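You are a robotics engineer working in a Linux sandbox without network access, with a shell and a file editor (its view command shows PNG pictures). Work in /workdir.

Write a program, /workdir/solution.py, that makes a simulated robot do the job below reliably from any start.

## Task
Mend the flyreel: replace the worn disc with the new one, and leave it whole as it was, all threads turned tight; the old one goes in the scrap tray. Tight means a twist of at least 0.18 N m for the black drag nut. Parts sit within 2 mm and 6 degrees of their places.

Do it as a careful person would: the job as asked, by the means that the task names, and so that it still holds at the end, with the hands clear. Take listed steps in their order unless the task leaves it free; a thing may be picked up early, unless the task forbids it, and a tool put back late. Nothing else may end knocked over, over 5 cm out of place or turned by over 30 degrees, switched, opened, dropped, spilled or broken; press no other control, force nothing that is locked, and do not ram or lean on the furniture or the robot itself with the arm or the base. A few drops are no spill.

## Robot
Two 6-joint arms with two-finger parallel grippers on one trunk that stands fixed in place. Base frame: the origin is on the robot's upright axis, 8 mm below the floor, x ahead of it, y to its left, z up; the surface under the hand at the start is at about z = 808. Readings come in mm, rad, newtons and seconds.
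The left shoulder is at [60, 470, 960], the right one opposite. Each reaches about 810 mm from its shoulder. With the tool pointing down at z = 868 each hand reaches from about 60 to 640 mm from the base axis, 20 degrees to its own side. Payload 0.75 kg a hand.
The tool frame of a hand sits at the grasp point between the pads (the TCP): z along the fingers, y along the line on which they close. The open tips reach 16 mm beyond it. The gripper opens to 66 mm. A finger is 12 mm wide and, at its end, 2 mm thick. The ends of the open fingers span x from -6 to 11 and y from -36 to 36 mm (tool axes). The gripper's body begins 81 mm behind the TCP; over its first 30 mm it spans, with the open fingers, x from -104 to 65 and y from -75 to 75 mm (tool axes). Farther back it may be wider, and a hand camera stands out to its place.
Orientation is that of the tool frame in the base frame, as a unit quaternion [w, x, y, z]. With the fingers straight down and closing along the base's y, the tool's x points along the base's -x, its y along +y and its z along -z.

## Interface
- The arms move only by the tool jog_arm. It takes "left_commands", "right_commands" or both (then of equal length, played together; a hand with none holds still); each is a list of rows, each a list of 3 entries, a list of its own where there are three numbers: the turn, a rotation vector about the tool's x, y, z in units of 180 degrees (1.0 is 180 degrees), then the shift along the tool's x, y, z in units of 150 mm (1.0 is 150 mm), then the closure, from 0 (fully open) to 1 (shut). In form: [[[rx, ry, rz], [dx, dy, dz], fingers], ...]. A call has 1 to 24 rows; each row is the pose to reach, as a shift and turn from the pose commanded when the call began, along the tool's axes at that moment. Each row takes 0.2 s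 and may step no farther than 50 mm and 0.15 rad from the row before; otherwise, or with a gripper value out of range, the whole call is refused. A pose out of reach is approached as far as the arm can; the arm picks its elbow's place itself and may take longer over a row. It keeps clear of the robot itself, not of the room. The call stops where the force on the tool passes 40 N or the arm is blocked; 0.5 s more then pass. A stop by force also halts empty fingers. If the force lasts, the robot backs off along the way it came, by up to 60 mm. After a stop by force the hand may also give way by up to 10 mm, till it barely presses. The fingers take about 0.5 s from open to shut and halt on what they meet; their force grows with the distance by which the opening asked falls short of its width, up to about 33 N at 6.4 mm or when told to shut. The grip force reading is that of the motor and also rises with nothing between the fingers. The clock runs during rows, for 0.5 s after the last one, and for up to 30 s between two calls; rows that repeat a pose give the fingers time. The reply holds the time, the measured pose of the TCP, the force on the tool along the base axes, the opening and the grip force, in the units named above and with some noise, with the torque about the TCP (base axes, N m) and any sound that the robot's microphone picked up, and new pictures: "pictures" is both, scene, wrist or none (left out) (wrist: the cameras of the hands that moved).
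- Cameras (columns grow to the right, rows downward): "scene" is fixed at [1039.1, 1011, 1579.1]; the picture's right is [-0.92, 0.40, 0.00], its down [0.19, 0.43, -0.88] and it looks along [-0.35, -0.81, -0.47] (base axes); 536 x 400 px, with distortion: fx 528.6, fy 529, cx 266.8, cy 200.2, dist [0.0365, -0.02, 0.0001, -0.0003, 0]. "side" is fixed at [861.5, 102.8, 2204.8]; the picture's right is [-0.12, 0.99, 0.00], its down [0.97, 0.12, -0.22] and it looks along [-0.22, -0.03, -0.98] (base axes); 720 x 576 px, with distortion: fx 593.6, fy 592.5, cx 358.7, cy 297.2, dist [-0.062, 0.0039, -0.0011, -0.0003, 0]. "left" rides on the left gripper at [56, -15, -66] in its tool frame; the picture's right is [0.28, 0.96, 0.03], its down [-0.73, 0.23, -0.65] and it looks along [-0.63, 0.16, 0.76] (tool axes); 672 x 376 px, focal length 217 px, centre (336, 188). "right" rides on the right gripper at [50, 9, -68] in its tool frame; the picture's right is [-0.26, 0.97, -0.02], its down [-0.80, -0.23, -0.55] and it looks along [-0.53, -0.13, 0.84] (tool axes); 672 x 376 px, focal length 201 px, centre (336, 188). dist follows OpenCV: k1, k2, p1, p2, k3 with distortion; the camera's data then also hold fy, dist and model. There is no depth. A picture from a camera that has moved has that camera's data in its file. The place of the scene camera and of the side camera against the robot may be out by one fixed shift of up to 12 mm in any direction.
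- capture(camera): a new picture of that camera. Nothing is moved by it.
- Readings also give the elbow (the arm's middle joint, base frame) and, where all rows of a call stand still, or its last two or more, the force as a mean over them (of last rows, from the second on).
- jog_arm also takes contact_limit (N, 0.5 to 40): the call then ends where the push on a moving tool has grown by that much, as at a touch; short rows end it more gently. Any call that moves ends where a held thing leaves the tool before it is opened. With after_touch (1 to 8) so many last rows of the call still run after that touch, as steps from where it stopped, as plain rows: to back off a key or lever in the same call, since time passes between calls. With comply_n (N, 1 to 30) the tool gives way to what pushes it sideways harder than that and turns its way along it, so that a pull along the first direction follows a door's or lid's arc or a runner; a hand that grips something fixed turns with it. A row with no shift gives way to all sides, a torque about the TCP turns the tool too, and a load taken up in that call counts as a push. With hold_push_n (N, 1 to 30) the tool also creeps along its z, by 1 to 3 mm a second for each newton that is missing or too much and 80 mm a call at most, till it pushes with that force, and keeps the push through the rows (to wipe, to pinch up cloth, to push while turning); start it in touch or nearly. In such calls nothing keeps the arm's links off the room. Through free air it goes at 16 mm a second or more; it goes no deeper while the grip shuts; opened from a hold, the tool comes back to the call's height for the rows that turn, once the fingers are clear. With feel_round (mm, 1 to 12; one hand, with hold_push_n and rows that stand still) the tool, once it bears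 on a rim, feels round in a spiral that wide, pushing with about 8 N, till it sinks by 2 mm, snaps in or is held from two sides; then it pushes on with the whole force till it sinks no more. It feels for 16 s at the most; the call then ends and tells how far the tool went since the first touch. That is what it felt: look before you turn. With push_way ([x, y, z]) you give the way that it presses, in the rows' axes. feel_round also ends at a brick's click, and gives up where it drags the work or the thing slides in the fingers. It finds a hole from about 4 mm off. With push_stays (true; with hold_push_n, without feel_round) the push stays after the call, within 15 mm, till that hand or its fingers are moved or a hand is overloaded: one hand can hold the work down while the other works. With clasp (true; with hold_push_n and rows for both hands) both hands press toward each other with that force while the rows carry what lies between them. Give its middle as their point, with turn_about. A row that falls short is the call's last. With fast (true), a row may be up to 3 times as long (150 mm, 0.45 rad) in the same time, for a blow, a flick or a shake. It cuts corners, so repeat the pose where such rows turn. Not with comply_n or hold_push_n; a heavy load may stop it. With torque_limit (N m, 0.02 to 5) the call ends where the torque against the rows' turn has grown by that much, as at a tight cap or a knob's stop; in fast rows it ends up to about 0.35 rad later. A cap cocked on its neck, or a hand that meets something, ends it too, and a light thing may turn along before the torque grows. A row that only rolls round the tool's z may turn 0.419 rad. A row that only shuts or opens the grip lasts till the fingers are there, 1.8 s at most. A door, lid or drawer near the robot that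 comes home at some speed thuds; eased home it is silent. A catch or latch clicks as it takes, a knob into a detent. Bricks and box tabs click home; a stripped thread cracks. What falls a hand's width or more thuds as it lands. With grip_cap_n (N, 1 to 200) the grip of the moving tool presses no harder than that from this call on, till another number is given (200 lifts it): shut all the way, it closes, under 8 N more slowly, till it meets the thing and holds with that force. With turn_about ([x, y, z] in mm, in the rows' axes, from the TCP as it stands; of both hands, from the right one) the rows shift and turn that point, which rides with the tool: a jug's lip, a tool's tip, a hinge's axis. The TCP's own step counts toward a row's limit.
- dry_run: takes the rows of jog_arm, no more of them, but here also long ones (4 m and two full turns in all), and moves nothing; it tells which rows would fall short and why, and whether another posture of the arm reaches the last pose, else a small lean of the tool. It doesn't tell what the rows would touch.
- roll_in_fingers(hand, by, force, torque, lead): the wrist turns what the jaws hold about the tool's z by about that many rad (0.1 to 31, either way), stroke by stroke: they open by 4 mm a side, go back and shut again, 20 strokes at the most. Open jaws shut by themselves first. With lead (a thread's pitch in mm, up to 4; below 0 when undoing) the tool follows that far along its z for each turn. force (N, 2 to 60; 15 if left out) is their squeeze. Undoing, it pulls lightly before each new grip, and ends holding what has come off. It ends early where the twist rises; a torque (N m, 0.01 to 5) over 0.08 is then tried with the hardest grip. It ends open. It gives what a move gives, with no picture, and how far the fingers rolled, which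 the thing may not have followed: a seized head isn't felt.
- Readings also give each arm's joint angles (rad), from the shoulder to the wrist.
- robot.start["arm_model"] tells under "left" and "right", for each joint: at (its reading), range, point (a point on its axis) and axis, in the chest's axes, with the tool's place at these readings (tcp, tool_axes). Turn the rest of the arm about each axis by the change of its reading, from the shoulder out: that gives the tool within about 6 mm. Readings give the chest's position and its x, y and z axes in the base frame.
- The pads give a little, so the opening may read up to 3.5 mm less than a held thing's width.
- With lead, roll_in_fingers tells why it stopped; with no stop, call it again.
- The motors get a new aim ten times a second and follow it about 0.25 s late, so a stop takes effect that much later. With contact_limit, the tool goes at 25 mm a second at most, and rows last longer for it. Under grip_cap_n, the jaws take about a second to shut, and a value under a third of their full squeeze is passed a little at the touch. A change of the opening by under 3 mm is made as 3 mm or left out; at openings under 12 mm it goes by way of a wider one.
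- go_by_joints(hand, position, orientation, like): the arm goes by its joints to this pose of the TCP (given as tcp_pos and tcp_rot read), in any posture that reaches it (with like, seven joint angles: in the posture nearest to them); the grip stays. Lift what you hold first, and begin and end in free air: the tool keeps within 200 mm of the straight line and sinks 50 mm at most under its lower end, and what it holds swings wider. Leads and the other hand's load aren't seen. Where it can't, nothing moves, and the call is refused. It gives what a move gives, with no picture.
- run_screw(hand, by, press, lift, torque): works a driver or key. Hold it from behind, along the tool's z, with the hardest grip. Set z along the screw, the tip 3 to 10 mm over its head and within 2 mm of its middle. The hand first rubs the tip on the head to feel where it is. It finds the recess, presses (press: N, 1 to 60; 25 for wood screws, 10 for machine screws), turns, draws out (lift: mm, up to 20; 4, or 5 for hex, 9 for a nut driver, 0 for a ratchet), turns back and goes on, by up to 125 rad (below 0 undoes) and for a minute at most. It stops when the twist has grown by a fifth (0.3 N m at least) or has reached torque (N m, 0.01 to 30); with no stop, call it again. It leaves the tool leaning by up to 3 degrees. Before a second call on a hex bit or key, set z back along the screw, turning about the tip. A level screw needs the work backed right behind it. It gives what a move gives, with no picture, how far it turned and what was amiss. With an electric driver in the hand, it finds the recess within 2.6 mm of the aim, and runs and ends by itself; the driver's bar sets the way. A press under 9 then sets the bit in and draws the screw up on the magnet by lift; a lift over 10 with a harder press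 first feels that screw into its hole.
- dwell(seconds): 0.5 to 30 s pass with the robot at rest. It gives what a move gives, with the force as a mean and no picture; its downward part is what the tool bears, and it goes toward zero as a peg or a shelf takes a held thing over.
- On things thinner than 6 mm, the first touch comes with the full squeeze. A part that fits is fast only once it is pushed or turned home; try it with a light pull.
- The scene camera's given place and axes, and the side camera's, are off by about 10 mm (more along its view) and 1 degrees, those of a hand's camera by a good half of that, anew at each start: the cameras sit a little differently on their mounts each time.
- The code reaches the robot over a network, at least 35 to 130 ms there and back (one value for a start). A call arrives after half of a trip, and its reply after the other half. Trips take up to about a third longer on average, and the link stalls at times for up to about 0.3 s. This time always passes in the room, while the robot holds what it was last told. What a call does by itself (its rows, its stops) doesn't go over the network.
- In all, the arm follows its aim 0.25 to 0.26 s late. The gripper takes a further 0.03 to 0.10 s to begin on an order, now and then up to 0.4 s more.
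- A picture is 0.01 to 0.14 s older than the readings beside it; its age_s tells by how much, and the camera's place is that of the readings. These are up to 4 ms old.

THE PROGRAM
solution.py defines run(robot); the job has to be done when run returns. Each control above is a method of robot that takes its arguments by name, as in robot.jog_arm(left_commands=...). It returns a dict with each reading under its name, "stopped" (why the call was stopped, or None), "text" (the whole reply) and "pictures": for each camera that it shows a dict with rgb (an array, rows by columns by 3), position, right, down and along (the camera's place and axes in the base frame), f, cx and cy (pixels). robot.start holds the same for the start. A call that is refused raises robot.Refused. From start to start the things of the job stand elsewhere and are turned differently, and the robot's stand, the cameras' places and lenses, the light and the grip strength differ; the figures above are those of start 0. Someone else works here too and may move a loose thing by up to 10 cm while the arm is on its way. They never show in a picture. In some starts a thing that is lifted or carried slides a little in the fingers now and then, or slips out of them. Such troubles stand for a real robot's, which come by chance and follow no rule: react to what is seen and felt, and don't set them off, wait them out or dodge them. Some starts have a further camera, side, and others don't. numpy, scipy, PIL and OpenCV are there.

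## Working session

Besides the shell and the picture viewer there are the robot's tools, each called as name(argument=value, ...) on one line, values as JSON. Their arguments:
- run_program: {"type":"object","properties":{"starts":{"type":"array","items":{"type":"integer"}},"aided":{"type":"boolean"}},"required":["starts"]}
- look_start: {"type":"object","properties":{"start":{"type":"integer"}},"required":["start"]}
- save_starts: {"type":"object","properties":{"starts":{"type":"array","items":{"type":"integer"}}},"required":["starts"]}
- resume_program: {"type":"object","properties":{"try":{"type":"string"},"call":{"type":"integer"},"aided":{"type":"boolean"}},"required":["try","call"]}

Start 0 reads:
time: 0.0
left_tcp_pos: [326.7, 133.0, 1025.2]
left_tcp_rot: [-0.006, 0.001, 1.0, 0.007]
left_ft_force: [-0.2, -0.4, -0.3]
left_ft_torque: [-0.03, 0.01, 0.0]
left_width: 66.0
left_grasp_force: 0.1
left_joint angles: [0.901, 0.257, 0.0, 1.347, 0.0, 1.557, 0.897]
left_elbow: [143.1, 365.0, 1234.9]
right_tcp_pos: [327.5, -129.8, 1025.9]
right_tcp_rot: [-0.004, -0.002, 1.0, -0.006]
right_ft_force: [1.3, 0.3, 0.6]
right_ft_torque: [-0.04, -0.02, 0.0]
right_width: 66.0
right_grasp_force: 0.0
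right_joint angles: [0.904, 0.265, 0.0, 1.333, 0.0, 1.559, 0.901]
right_elbow: [143.9, -362.9, 1234.1]
chest position: [-0.1, 0.1, 959.7]
chest axes: [[1.0, 0.0, 0.0], [0.0, 1.0, 0.0], [0.0, 0.0, 1.0]]
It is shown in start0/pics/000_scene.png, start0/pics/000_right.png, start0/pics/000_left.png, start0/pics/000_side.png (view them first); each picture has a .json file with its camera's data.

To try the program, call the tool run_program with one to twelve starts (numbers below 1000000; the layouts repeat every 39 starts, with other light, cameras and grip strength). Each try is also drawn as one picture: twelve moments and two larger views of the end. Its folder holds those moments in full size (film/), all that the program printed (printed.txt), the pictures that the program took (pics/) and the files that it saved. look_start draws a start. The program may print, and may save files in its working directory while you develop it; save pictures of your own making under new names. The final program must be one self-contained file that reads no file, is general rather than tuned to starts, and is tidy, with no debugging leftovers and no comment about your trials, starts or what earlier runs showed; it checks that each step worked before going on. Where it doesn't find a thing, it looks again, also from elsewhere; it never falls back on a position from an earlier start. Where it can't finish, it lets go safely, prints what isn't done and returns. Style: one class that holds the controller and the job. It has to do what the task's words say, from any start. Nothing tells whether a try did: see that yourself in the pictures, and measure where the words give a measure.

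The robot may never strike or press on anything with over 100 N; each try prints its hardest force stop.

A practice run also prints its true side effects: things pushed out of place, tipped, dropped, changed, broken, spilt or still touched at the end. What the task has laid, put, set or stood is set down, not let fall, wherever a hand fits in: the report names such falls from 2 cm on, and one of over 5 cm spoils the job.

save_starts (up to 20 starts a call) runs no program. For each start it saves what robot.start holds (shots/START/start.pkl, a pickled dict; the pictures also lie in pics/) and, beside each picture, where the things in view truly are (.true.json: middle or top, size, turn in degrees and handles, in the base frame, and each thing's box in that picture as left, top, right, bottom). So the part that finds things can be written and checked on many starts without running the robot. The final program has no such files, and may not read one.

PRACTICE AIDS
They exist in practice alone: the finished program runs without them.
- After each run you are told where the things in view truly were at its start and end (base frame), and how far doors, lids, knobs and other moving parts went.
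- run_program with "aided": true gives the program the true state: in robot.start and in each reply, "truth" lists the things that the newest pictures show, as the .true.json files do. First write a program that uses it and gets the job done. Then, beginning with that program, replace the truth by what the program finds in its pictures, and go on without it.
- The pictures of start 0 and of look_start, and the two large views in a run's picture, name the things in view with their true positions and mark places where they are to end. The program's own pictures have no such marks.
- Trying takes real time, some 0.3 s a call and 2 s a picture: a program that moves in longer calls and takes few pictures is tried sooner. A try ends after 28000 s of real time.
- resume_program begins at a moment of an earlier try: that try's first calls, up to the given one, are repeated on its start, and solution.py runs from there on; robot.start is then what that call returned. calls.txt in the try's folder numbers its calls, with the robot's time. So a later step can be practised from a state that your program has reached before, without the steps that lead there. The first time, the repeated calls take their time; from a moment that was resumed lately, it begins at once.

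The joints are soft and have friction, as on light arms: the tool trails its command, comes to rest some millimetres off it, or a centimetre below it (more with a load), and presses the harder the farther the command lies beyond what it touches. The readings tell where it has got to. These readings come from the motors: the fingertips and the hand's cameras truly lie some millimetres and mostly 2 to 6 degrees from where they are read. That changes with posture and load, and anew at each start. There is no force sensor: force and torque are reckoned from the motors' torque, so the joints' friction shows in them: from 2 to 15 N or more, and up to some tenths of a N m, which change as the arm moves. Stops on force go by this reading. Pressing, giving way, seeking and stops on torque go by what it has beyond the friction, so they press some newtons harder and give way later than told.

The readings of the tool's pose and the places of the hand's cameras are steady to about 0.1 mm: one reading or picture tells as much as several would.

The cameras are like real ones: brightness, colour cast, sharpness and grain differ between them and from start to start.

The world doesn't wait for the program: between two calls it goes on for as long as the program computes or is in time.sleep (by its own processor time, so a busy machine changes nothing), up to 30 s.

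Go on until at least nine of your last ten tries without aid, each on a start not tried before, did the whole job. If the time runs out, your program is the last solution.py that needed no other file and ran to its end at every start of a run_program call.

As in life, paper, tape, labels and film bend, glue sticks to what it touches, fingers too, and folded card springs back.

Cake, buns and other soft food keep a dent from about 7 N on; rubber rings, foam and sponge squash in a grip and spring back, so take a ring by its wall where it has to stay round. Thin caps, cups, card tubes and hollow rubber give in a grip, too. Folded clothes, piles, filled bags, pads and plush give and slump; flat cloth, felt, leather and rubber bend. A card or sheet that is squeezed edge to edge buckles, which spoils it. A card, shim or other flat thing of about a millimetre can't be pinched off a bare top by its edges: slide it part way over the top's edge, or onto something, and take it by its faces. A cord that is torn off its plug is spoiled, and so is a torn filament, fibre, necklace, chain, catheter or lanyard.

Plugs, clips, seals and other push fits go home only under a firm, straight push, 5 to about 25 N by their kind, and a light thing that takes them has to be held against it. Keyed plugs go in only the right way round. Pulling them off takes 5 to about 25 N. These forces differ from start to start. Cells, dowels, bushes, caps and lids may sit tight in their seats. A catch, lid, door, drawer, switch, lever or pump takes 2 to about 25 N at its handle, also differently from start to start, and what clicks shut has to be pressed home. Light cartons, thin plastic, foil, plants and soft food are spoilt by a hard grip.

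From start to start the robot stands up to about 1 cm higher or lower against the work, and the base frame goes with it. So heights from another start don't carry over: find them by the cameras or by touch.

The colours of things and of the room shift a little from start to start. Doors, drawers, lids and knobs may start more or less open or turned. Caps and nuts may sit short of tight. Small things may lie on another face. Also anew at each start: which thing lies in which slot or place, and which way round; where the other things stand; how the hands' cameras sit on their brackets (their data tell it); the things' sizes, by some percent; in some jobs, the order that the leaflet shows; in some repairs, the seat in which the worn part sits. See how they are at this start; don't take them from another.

```bash
cd /workdir; ls -laR . | head -50; cat start0/pics/*.json; nproc; free -g; python3 -V
```

```text
.:
total 16
drwxr-xr-x  4 agent agent 4096 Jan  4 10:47 .
drwxr-xr-x 22 root  root  4096 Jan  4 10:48 ..
drwxr-xr-x  2 agent agent 4096 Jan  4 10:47 pics
drwxr-xr-x  3 agent agent 4096 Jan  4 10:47 start0

./pics:
total 8
drwxr-xr-x 2 agent agent 4096 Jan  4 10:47 .
drwxr-xr-x 4 agent agent 4096 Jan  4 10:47 ..

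./start0:
total 12
drwxr-xr-x 3 agent agent 4096 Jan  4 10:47 .
drwxr-xr-x 4 agent agent 4096 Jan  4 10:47 ..
drwxr-xr-x 2 agent agent 4096 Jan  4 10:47 pics

./start0/pics:
total 1840
drwxr-xr-x 2 agent agent   4096 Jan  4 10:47 .
drwxr-xr-x 3 agent agent   4096 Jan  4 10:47 ..
-rw-r--r-- 1 agent agent    195 Jan  1  1970 000_left.json
-rw-r--r-- 1 agent agent 406047 Jan  1  1970 000_left.png
-rw-r--r-- 1 agent agent    197 Jan  1  1970 000_right.json
-rw-r--r-- 1 agent agent 394737 Jan  1  1970 000_right.png
-rw-r--r-- 1 agent agent    274 Jan  1  1970 000_scene.json
-rw-r--r-- 1 agent agent 355726 Jan  1  1970 000_scene.png
-rw-r--r-- 1 agent agent    274 Jan  1  1970 000_side.json
-rw-r--r-- 1 agent agent 693126 Jan  1  1970 000_side.png
{"position": [272.4, 118.1, 1091.3], "right": [-0.2816, 0.9595, -0.008], "down": [0.7342, 0.2209, 0.642], "along": [0.6179, 0.1749, -0.7666], "f": 216.8, "cx": 336.0, "cy": 188.0, "age_s": 0.034}{"position": [277.6, -120.9, 1092.9], "right": [0.2573, 0.9663, 0.0094], "down": [0.8088, -0.2206, 0.5452], "along": [0.529, -0.1326, -0.8383], "f": 201.2, "cx": 336.0, "cy": 188.0, "age_s": 0.039}{"position": [1039.1, 1011.0, 1579.1], "right": [-0.9161, 0.4011, 0.0], "down": [0.1897, 0.4334, -0.881], "along": [-0.3533, -0.8071, -0.4731], "f": 528.6, "cx": 266.8, "cy": 200.2, "fy": 529.0, "dist": [0.0365, -0.02, 0.0001, -0.0003, 0], "model": "radial", "age_s": 0.044}{"position": [861.5, 102.8, 2204.8], "right": [-0.1223, 0.9925, 0.0], "down": [0.9684, 0.1194, -0.2188], "along": [-0.2172, -0.0268, -0.9758], "f": 593.6, "cx": 358.7, "cy": 297.2, "fy": 592.5, "dist": [-0.062, 0.0039, -0.0011, -0.0003, 0], "model": "radial", "age_s": 0.05}2
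               total        used        free      shared  buff/cache   available
Mem:               3           0           3           0           0           3
Swap:              0           0           0
Python 3.13.15
```

View /workdir/start0/pics/000_scene.png

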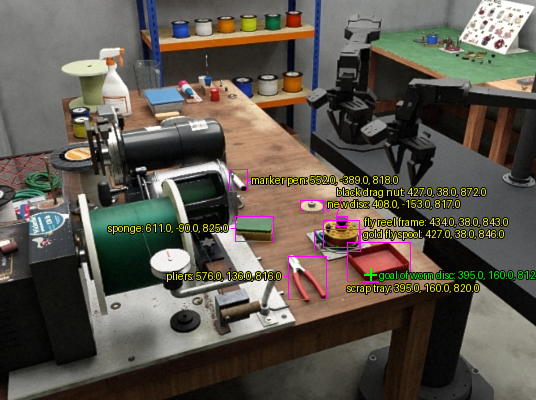

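View /workdir/start0/pics/000_side.png

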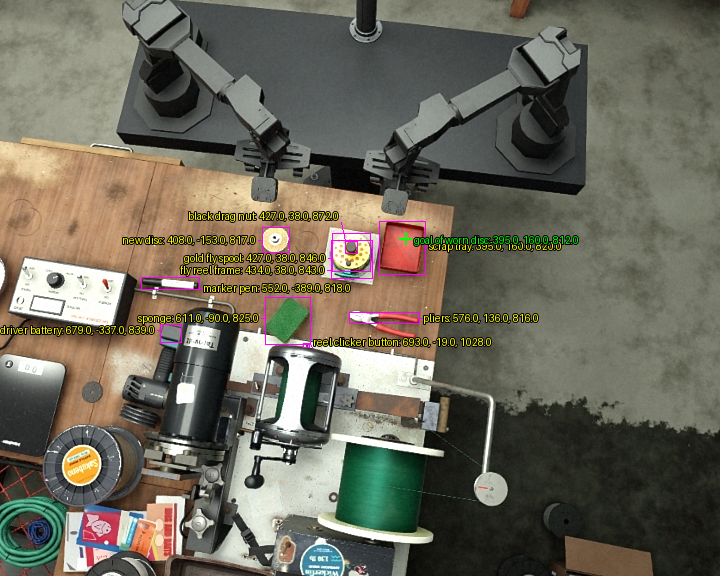

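View /workdir/start0/pics/000_left.png

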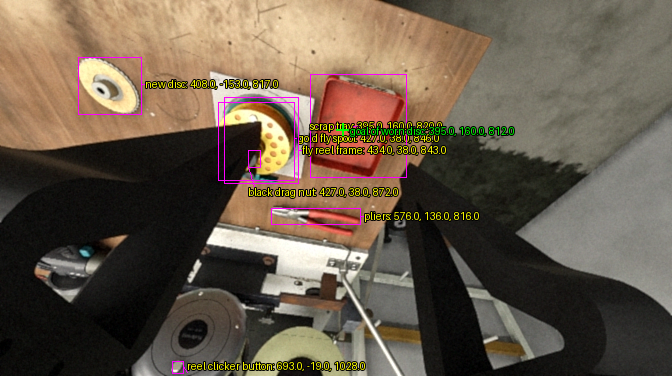

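View /workdir/start0/pics/000_right.png

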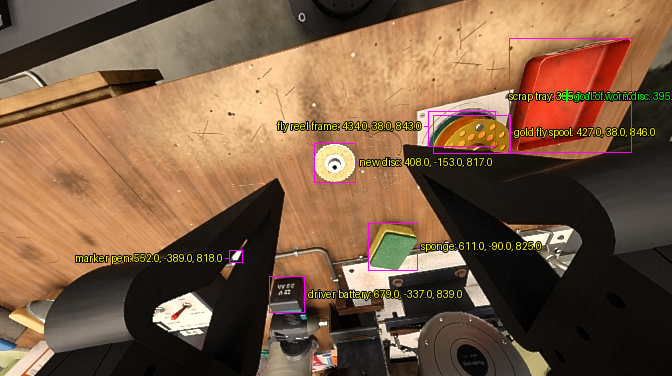

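save_starts(starts=[0,1,2,3,4,5,6,7,8,9,10,11,12,13,14,15,16,17,18,19])

```text
shots/0: start.pkl, pics/000_scene.true.json, pics/000_right.true.json, pics/000_left.true.json, pics/000_side.true.json
shots/1: start.pkl, pics/000_scene.true.json, pics/000_right.true.json, pics/000_left.true.json, pics/000_side.true.json
shots/2: start.pkl, pics/000_scene.true.json, pics/000_right.true.json, pics/000_left.true.json, pics/000_side.true.json
shots/3: start.pkl, pics/000_scene.true.json, pics/000_right.true.json, pics/000_left.true.json, pics/000_side.true.json
shots/4: start.pkl, pics/000_scene.true.json, pics/000_right.true.json, pics/000_left.true.json, pics/000_side.true.json
shots/5: start.pkl, pics/000_scene.true.json, pics/000_right.true.json, pics/000_left.true.json, pics/000_side.true.json
shots/6: start.pkl, pics/000_scene.true.json, pics/000_right.true.json, pics/000_left.true.json, pics/000_side.true.json
shots/7: start.pkl, pics/000_scene.true.json, pics/000_right.true.json, pics/000_left.true.json, pics/000_side.true.json
shots/8: start.pkl, pics/000_scene.true.json, pics/000_right.true.json, pics/000_left.true.json, pics/000_side.true.json
shots/9: start.pkl, pics/000_scene.true.json, pics/000_right.true.json, pics/000_left.true.json, pics/000_side.true.json
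shots/10: start.pkl, pics/000_scene.true.json, pics/000_right.true.json, pics/000_left.true.json, pics/000_side.true.json
shots/11: start.pkl, pics/000_scene.true.json, pics/000_right.true.json, pics/000_left.true.json, pics/000_side.true.json
shots/12: start.pkl, pics/000_scene.true.json, pics/000_right.true.json, pics/000_left.true.json, pics/000_side.true.json
shots/13: start.pkl, pics/000_scene.true.json, pics/000_right.true.json, pics/000_left.true.json, pics/000_side.true.json
shots/14: start.pkl, pics/000_scene.true.json, pics/000_right.true.json, pics/000_left.true.json, pics/000_side.true.json
shots/15: start.pkl, pics/000_scene.true.json, pics/000_right.true.json, pics/000_left.true.json, pics/000_side.true.json
shots/16: start.pkl, pics/000_scene.true.json, pics/000_right.true.json, pics/000_left.true.json, pics/000_side.true.json
shots/17: start.pkl, pics/000_scene.true.json, pics/000_right.true.json, pics/000_left.true.json, pics/000_side.true.json
shots/18: start.pkl, pics/000_scene.true.json, pics/000_right.true.json, pics/000_left.true.json, pics/000_side.true.json
shots/19: start.pkl, pics/000_scene.true.json, pics/000_right.true.json, pics/000_left.true.json, pics/000_side.true.json
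```

save_starts(starts=[20,21,22,23,24,25,26,27,28,29,30,31,32,33,34,35,36,37,38])

```text
shots/20: start.pkl, pics/000_scene.true.json, pics/000_right.true.json, pics/000_left.true.json, pics/000_side.true.json
shots/21: start.pkl, pics/000_scene.true.json, pics/000_right.true.json, pics/000_left.true.json, pics/000_side.true.json
shots/22: start.pkl, pics/000_scene.true.json, pics/000_right.true.json, pics/000_left.true.json, pics/000_side.true.json
shots/23: start.pkl, pics/000_scene.true.json, pics/000_right.true.json, pics/000_left.true.json, pics/000_side.true.json
shots/24: start.pkl, pics/000_scene.true.json, pics/000_right.true.json, pics/000_left.true.json, pics/000_side.true.json
shots/25: start.pkl, pics/000_scene.true.json, pics/000_right.true.json, pics/000_left.true.json, pics/000_side.true.json
shots/26: start.pkl, pics/000_scene.true.json, pics/000_right.true.json, pics/000_left.true.json, pics/000_side.true.json
shots/27: start.pkl, pics/000_scene.true.json, pics/000_right.true.json, pics/000_left.true.json, pics/000_side.true.json
shots/28: start.pkl, pics/000_scene.true.json, pics/000_right.true.json, pics/000_left.true.json, pics/000_side.true.json
shots/29: start.pkl, pics/000_scene.true.json, pics/000_right.true.json, pics/000_left.true.json, pics/000_side.true.json
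shots/30: start.pkl, pics/000_scene.true.json, pics/000_right.true.json, pics/000_left.true.json, pics/000_side.true.json
shots/31: start.pkl, pics/000_scene.true.json, pics/000_right.true.json, pics/000_left.true.json, pics/000_side.true.json
shots/32: start.pkl, pics/000_scene.true.json, pics/000_right.true.json, pics/000_left.true.json, pics/000_side.true.json
shots/33: start.pkl, pics/000_scene.true.json, pics/000_right.true.json, pics/000_left.true.json, pics/000_side.true.json
shots/34: start.pkl, pics/000_scene.true.json, pics/000_right.true.json, pics/000_left.true.json, pics/000_side.true.json
shots/35: start.pkl, pics/000_scene.true.json, pics/000_right.true.json, pics/000_left.true.json, pics/000_side.true.json
shots/36: start.pkl, pics/000_scene.true.json, pics/000_right.true.json, pics/000_left.true.json, pics/000_side.true.json
shots/37: start.pkl, pics/000_scene.true.json, pics/000_right.true.json, pics/000_left.true.json, pics/000_side.true.json
shots/38: start.pkl, pics/000_scene.true.json, pics/000_right.true.json, pics/000_left.true.json, pics/000_side.true.json
```

```bash
cd /workdir; ls shots/0 shots/0/pics; cat shots/0/pics/000_side.true.json; echo; python3 -c "
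import pickle
d=pickle.load(open('shots/0/start.pkl','rb'))
for k,v in d.items():
    if k=='pictures':
        for c,p in v.items(): print(c,{a:(b if a!='rgb' else b.shape) for a,b in p.items()})
    else: print(k,v)
"; pip list 2>/dev/null
```

```text
shots/0:
pics
start.pkl

shots/0/pics:
000_left.json
000_left.png
000_left.true.json
000_right.json
000_right.png
000_right.true.json
000_scene.json
000_scene.png
000_scene.true.json
000_side.json
000_side.png
000_side.true.json
{"time_s": 0.0, "things": [{"name": "new disc", "centre": [408.0, -153.0, 817.0], "size": [64.0, 64.0, 16.0], "yaw": -52.0, "tilt": 0, "foot_top_z": [808.0, 825.0], "box": [262, 227, 289, 252]}, {"name": "gold fly spool", "centre": [427.0, 38.0, 846.0], "size": [91.0, 91.0, 46.0], "yaw": -2.0, "tilt": 0, "foot_top_z": [823.0, 869.0], "box": [332, 233, 370, 271]}, {"name": "black drag nut", "centre": [427.0, 38.0, 872.0], "size": [27.0, 27.0, 18.0], "yaw": -47.0, "tilt": 0, "foot_top_z": [863.0, 881.0], "box": [345, 241, 357, 253]}, {"name": "scrap tray", "top": [395.0, 160.0, 812.0], "size": [90.0, 113.0], "yaw": -93.0}, {"name": "scrap tray", "centre": [395.0, 160.0, 820.0], "size": [96.0, 119.0, 24.0], "yaw": -93.0, "tilt": 0, "foot_top_z": [808.0, 832.0], "box": [379, 221, 425, 274]}, {"name": "fly reel frame", "centre": [434.0, 38.0, 843.0], "size": [113.0, 98.0, 57.0], "yaw": 178.0, "tilt": 0, "foot_top_z": [814.0, 871.0], "box": [331, 240, 372, 278]}, {"name": "pliers", "centre": [576.0, 136.0, 816.0], "size": [163.0, 38.0, 15.0], "yaw": -95.0, "tilt": 1, "foot_top_z": [807.0, 825.0], "handles": [[587.0, 174.0, 815.0]], "box": [349, 312, 419, 323]}, {"name": "sponge", "centre": [611.0, -90.0, 825.0], "corners": [[665.0, -88.0, 809.0], [587.0, -42.0, 837.0], [557.0, -94.0, 812.0], [635.0, -139.0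, 838.0]], "top_z": 841.0, "box": [265, 297, 310, 344]}, {"name": "reel clicker button", "centre": [693.0, -19.0, 1028.0], "handles": [[692.0, -19.0, 1028.0]], "moves": "slides", "axis": [0.03, 0.0, 1.0], "now": -0.0, "shut_open": [0.0, 12.0], "box": [303, 343, 309, 347]}, {"name": "marker pen", "centre": [552.0, -389.0, 818.0], "size": [135.0, 20.0, 18.0], "yaw": -88.0, "tilt": 0, "foot_top_z": [808.0, 827.0], "box": [141, 277, 199, 289]}, {"name": "driver battery", "centre": [679.0, -337.0, 839.0], "size": [66.0, 62.0, 34.0], "yaw": -97.0, "tilt": 90, "foot_top_z": [808.0, 870.0], "box": [160, 324, 181, 342]}]}
stopped None
text time: 0.0
left_tcp_pos: [326.7, 133.0, 1025.2]
left_tcp_rot: [-0.006, 0.001, 1.0, 0.007]
left_ft_force: [-0.2, -0.4, -0.3]
left_ft_torque: [-0.03, 0.01, 0.0]
left_width: 66.0
left_grasp_force: 0.1
left_joint angles: [0.901, 0.257, 0.0, 1.347, 0.0, 1.557, 0.897]
left_elbow: [143.1, 365.0, 1234.9]
right_tcp_pos: [327.5, -129.8, 1025.9]
right_tcp_rot: [-0.004, -0.002, 1.0, -0.006]
right_ft_force: [1.3, 0.3, 0.6]
right_ft_torque: [-0.04, -0.02, 0.0]
right_width: 66.0
right_grasp_force: 0.0
right_joint angles: [0.904, 0.265, 0.0, 1.333, 0.0, 1.559, 0.901]
right_elbow: [143.9, -362.9, 1234.1]
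chest position: [-0.1, 0.1, 959.7]
chest axes: [[1.0, 0.0, 0.0], [0.0, 1.0, 0.0], [0.0, 0.0, 1.0]]
time 0.0
left_tcp_pos [326.7, 133.0, 1025.2]
left_tcp_rot [-0.006, 0.001, 1.0, 0.007]
left_ft_force [-0.2, -0.4, -0.3]
left_ft_torque [-0.03, 0.01, 0.0]
left_width 66.0
left_grasp_force 0.1
left_joint angles [0.901, 0.257, 0.0, 1.347, 0.0, 1.557, 0.897]
left_elbow [143.1, 365.0, 1234.9]
right_tcp_pos [327.5, -129.8, 1025.9]
right_tcp_rot [-0.004, -0.002, 1.0, -0.006]
right_ft_force [1.3, 0.3, 0.6]
right_ft_torque [-0.04, -0.02, 0.0]
right_width 66.0
right_grasp_force 0.0
right_joint angles [0.904, 0.265, 0.0, 1.333, 0.0, 1.559, 0.901]
right_elbow [143.9, -362.9, 1234.1]
chest position [-0.1, 0.1, 959.7]
chest axes [[1.0, 0.0, 0.0], [0.0, 1.0, 0.0], [0.0, 0.0, 1.0]]
scene {'position': array([1039.1, 1011. , 1579.1]), 'right': array([-0.9161,  0.4011,  0.    ]), 'down': array([ 0.1897,  0.4334, -0.881 ]), 'along': array([-0.3533, -0.8071, -0.4731]), 'f': 528.6, 'cx': 266.8, 'cy': 200.2, 'fy': 529.0, 'dist': array([ 0.0365, -0.02  ,  0.0001, -0.0003,  0.    ]), 'model': 'radial', 'age_s': 0.044, 'rgb': (400, 536, 3)}
right {'position': array([ 277.6, -120.9, 1092.9]), 'right': array([0.2573, 0.9663, 0.0094]), 'down': array([ 0.8088, -0.2206,  0.5452]), 'along': array([ 0.529 , -0.1326, -0.8383]), 'f': 201.2, 'cx': 336.0, 'cy': 188.0, 'age_s': 0.039, 'rgb': (376, 672, 3)}
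left {'position': array([ 272.4,  118.1, 1091.3]), 'right': array([-0.2816,  0.9595, -0.008 ]), 'down': array([0.7342, 0.2209, 0.642 ]), 'along': array([ 0.6179,  0.1749, -0.7666]), 'f': 216.8, 'cx': 336.0, 'cy': 188.0, 'age_s': 0.034, 'rgb': (376, 672, 3)}
side {'position': array([ 861.5,  102.8, 2204.8]), 'right': array([-0.1223,  0.9925,  0.    ]), 'down': array([ 0.9684,  0.1194, -0.2188]), 'along': array([-0.2172, -0.0268, -0.9758]), 'f': 593.6, 'cx': 358.7, 'cy': 297.2, 'fy': 592.5, 'dist': array([-0.062 ,  0.0039, -0.0011, -0.0003,  0.    ]), 'model': 'radial', 'age_s': 0.05, 'rgb': (576, 720, 3)}
arm_model {'left': {'at': [0.90076, 0.25709, 0.00017, 1.34722, 0.0007, 1.55631, 0.89745], 'range': [[-3.05433, 3.05433], [-1.81514, 1.22173], [0.0, 0.0], [0.03491, 3.10669], [-3.05433, 3.05433], [-1.8326, 2.19911], [-3.05433, 3.05433]], 'point': [[60.0, 470.0, -48.0], [60.0, 470.0, 0.0], [60.0, 470.0, 0.0], [143.1, 365.1, 275.0], [267.3, 208.4, 268.3], [329.4, 130.1, 264.9], [328.1, 131.6, 160.2]], 'axis': [[0.0, 0.0, -1.0], [0.7837, 0.6211, 0.0], [0.0, 0.0, 0.0], [0.7837, 0.6211, 0.0], [-0.6207, 0.7833, 0.0336], [0.7837, 0.6211, -0.0007], [0.0123, -0.0145, 0.9998]], 'slides': [False, False, False, False, False, False, False], 'tcp': [327.0, 133.0, 65.2], 'tool_axes': [[-0.9999, 0.0023, 0.0116], [0.0025, 0.9999, 0.0145], [-0.0115, 0.0145, -0.9998]]}, 'right': {'at': [0.90426, 0.26477, 0.0, 1.33343, 0.00087, 1.5591, 0.90024], 'range': [[-3.05433, 3.05433], [-1.81514, 1.22173], [0.0, 0.0], [0.03491, 3.10669], [-3.05433, 3.05433], [-1.8326, 2.19911], [-3.05433, 3.05433]], 'point': [[60.0, -470.0, -48.1], [60.0, -470.0, 0.0], [60.0, -470.0, 0.0], [144.1, -363.1, 274.0], [267.7, -206.0, 268.5], [329.5, -127.4, 265.8], [328.4, -128.7, 161.0]], 'axis': [[0.0, 0.0, 1.0], [-0.7859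, 0.6183, 0.0], [0.0, 0.0, 0.0], [-0.7859, 0.6183, 0.0], [0.6181, 0.7856, -0.0274], [-0.7859, 0.6183, 0.0008], [-0.0103, -0.0117, -0.9999]], 'slides': [False, False, False, False, False, False, False], 'tcp': [327.5, -129.8, 66.0], 'tool_axes': [[-1.0, -0.0032, 0.0096], [-0.0033, 0.9999, -0.0117], [-0.0095, -0.0117, -0.9999]]}}
```

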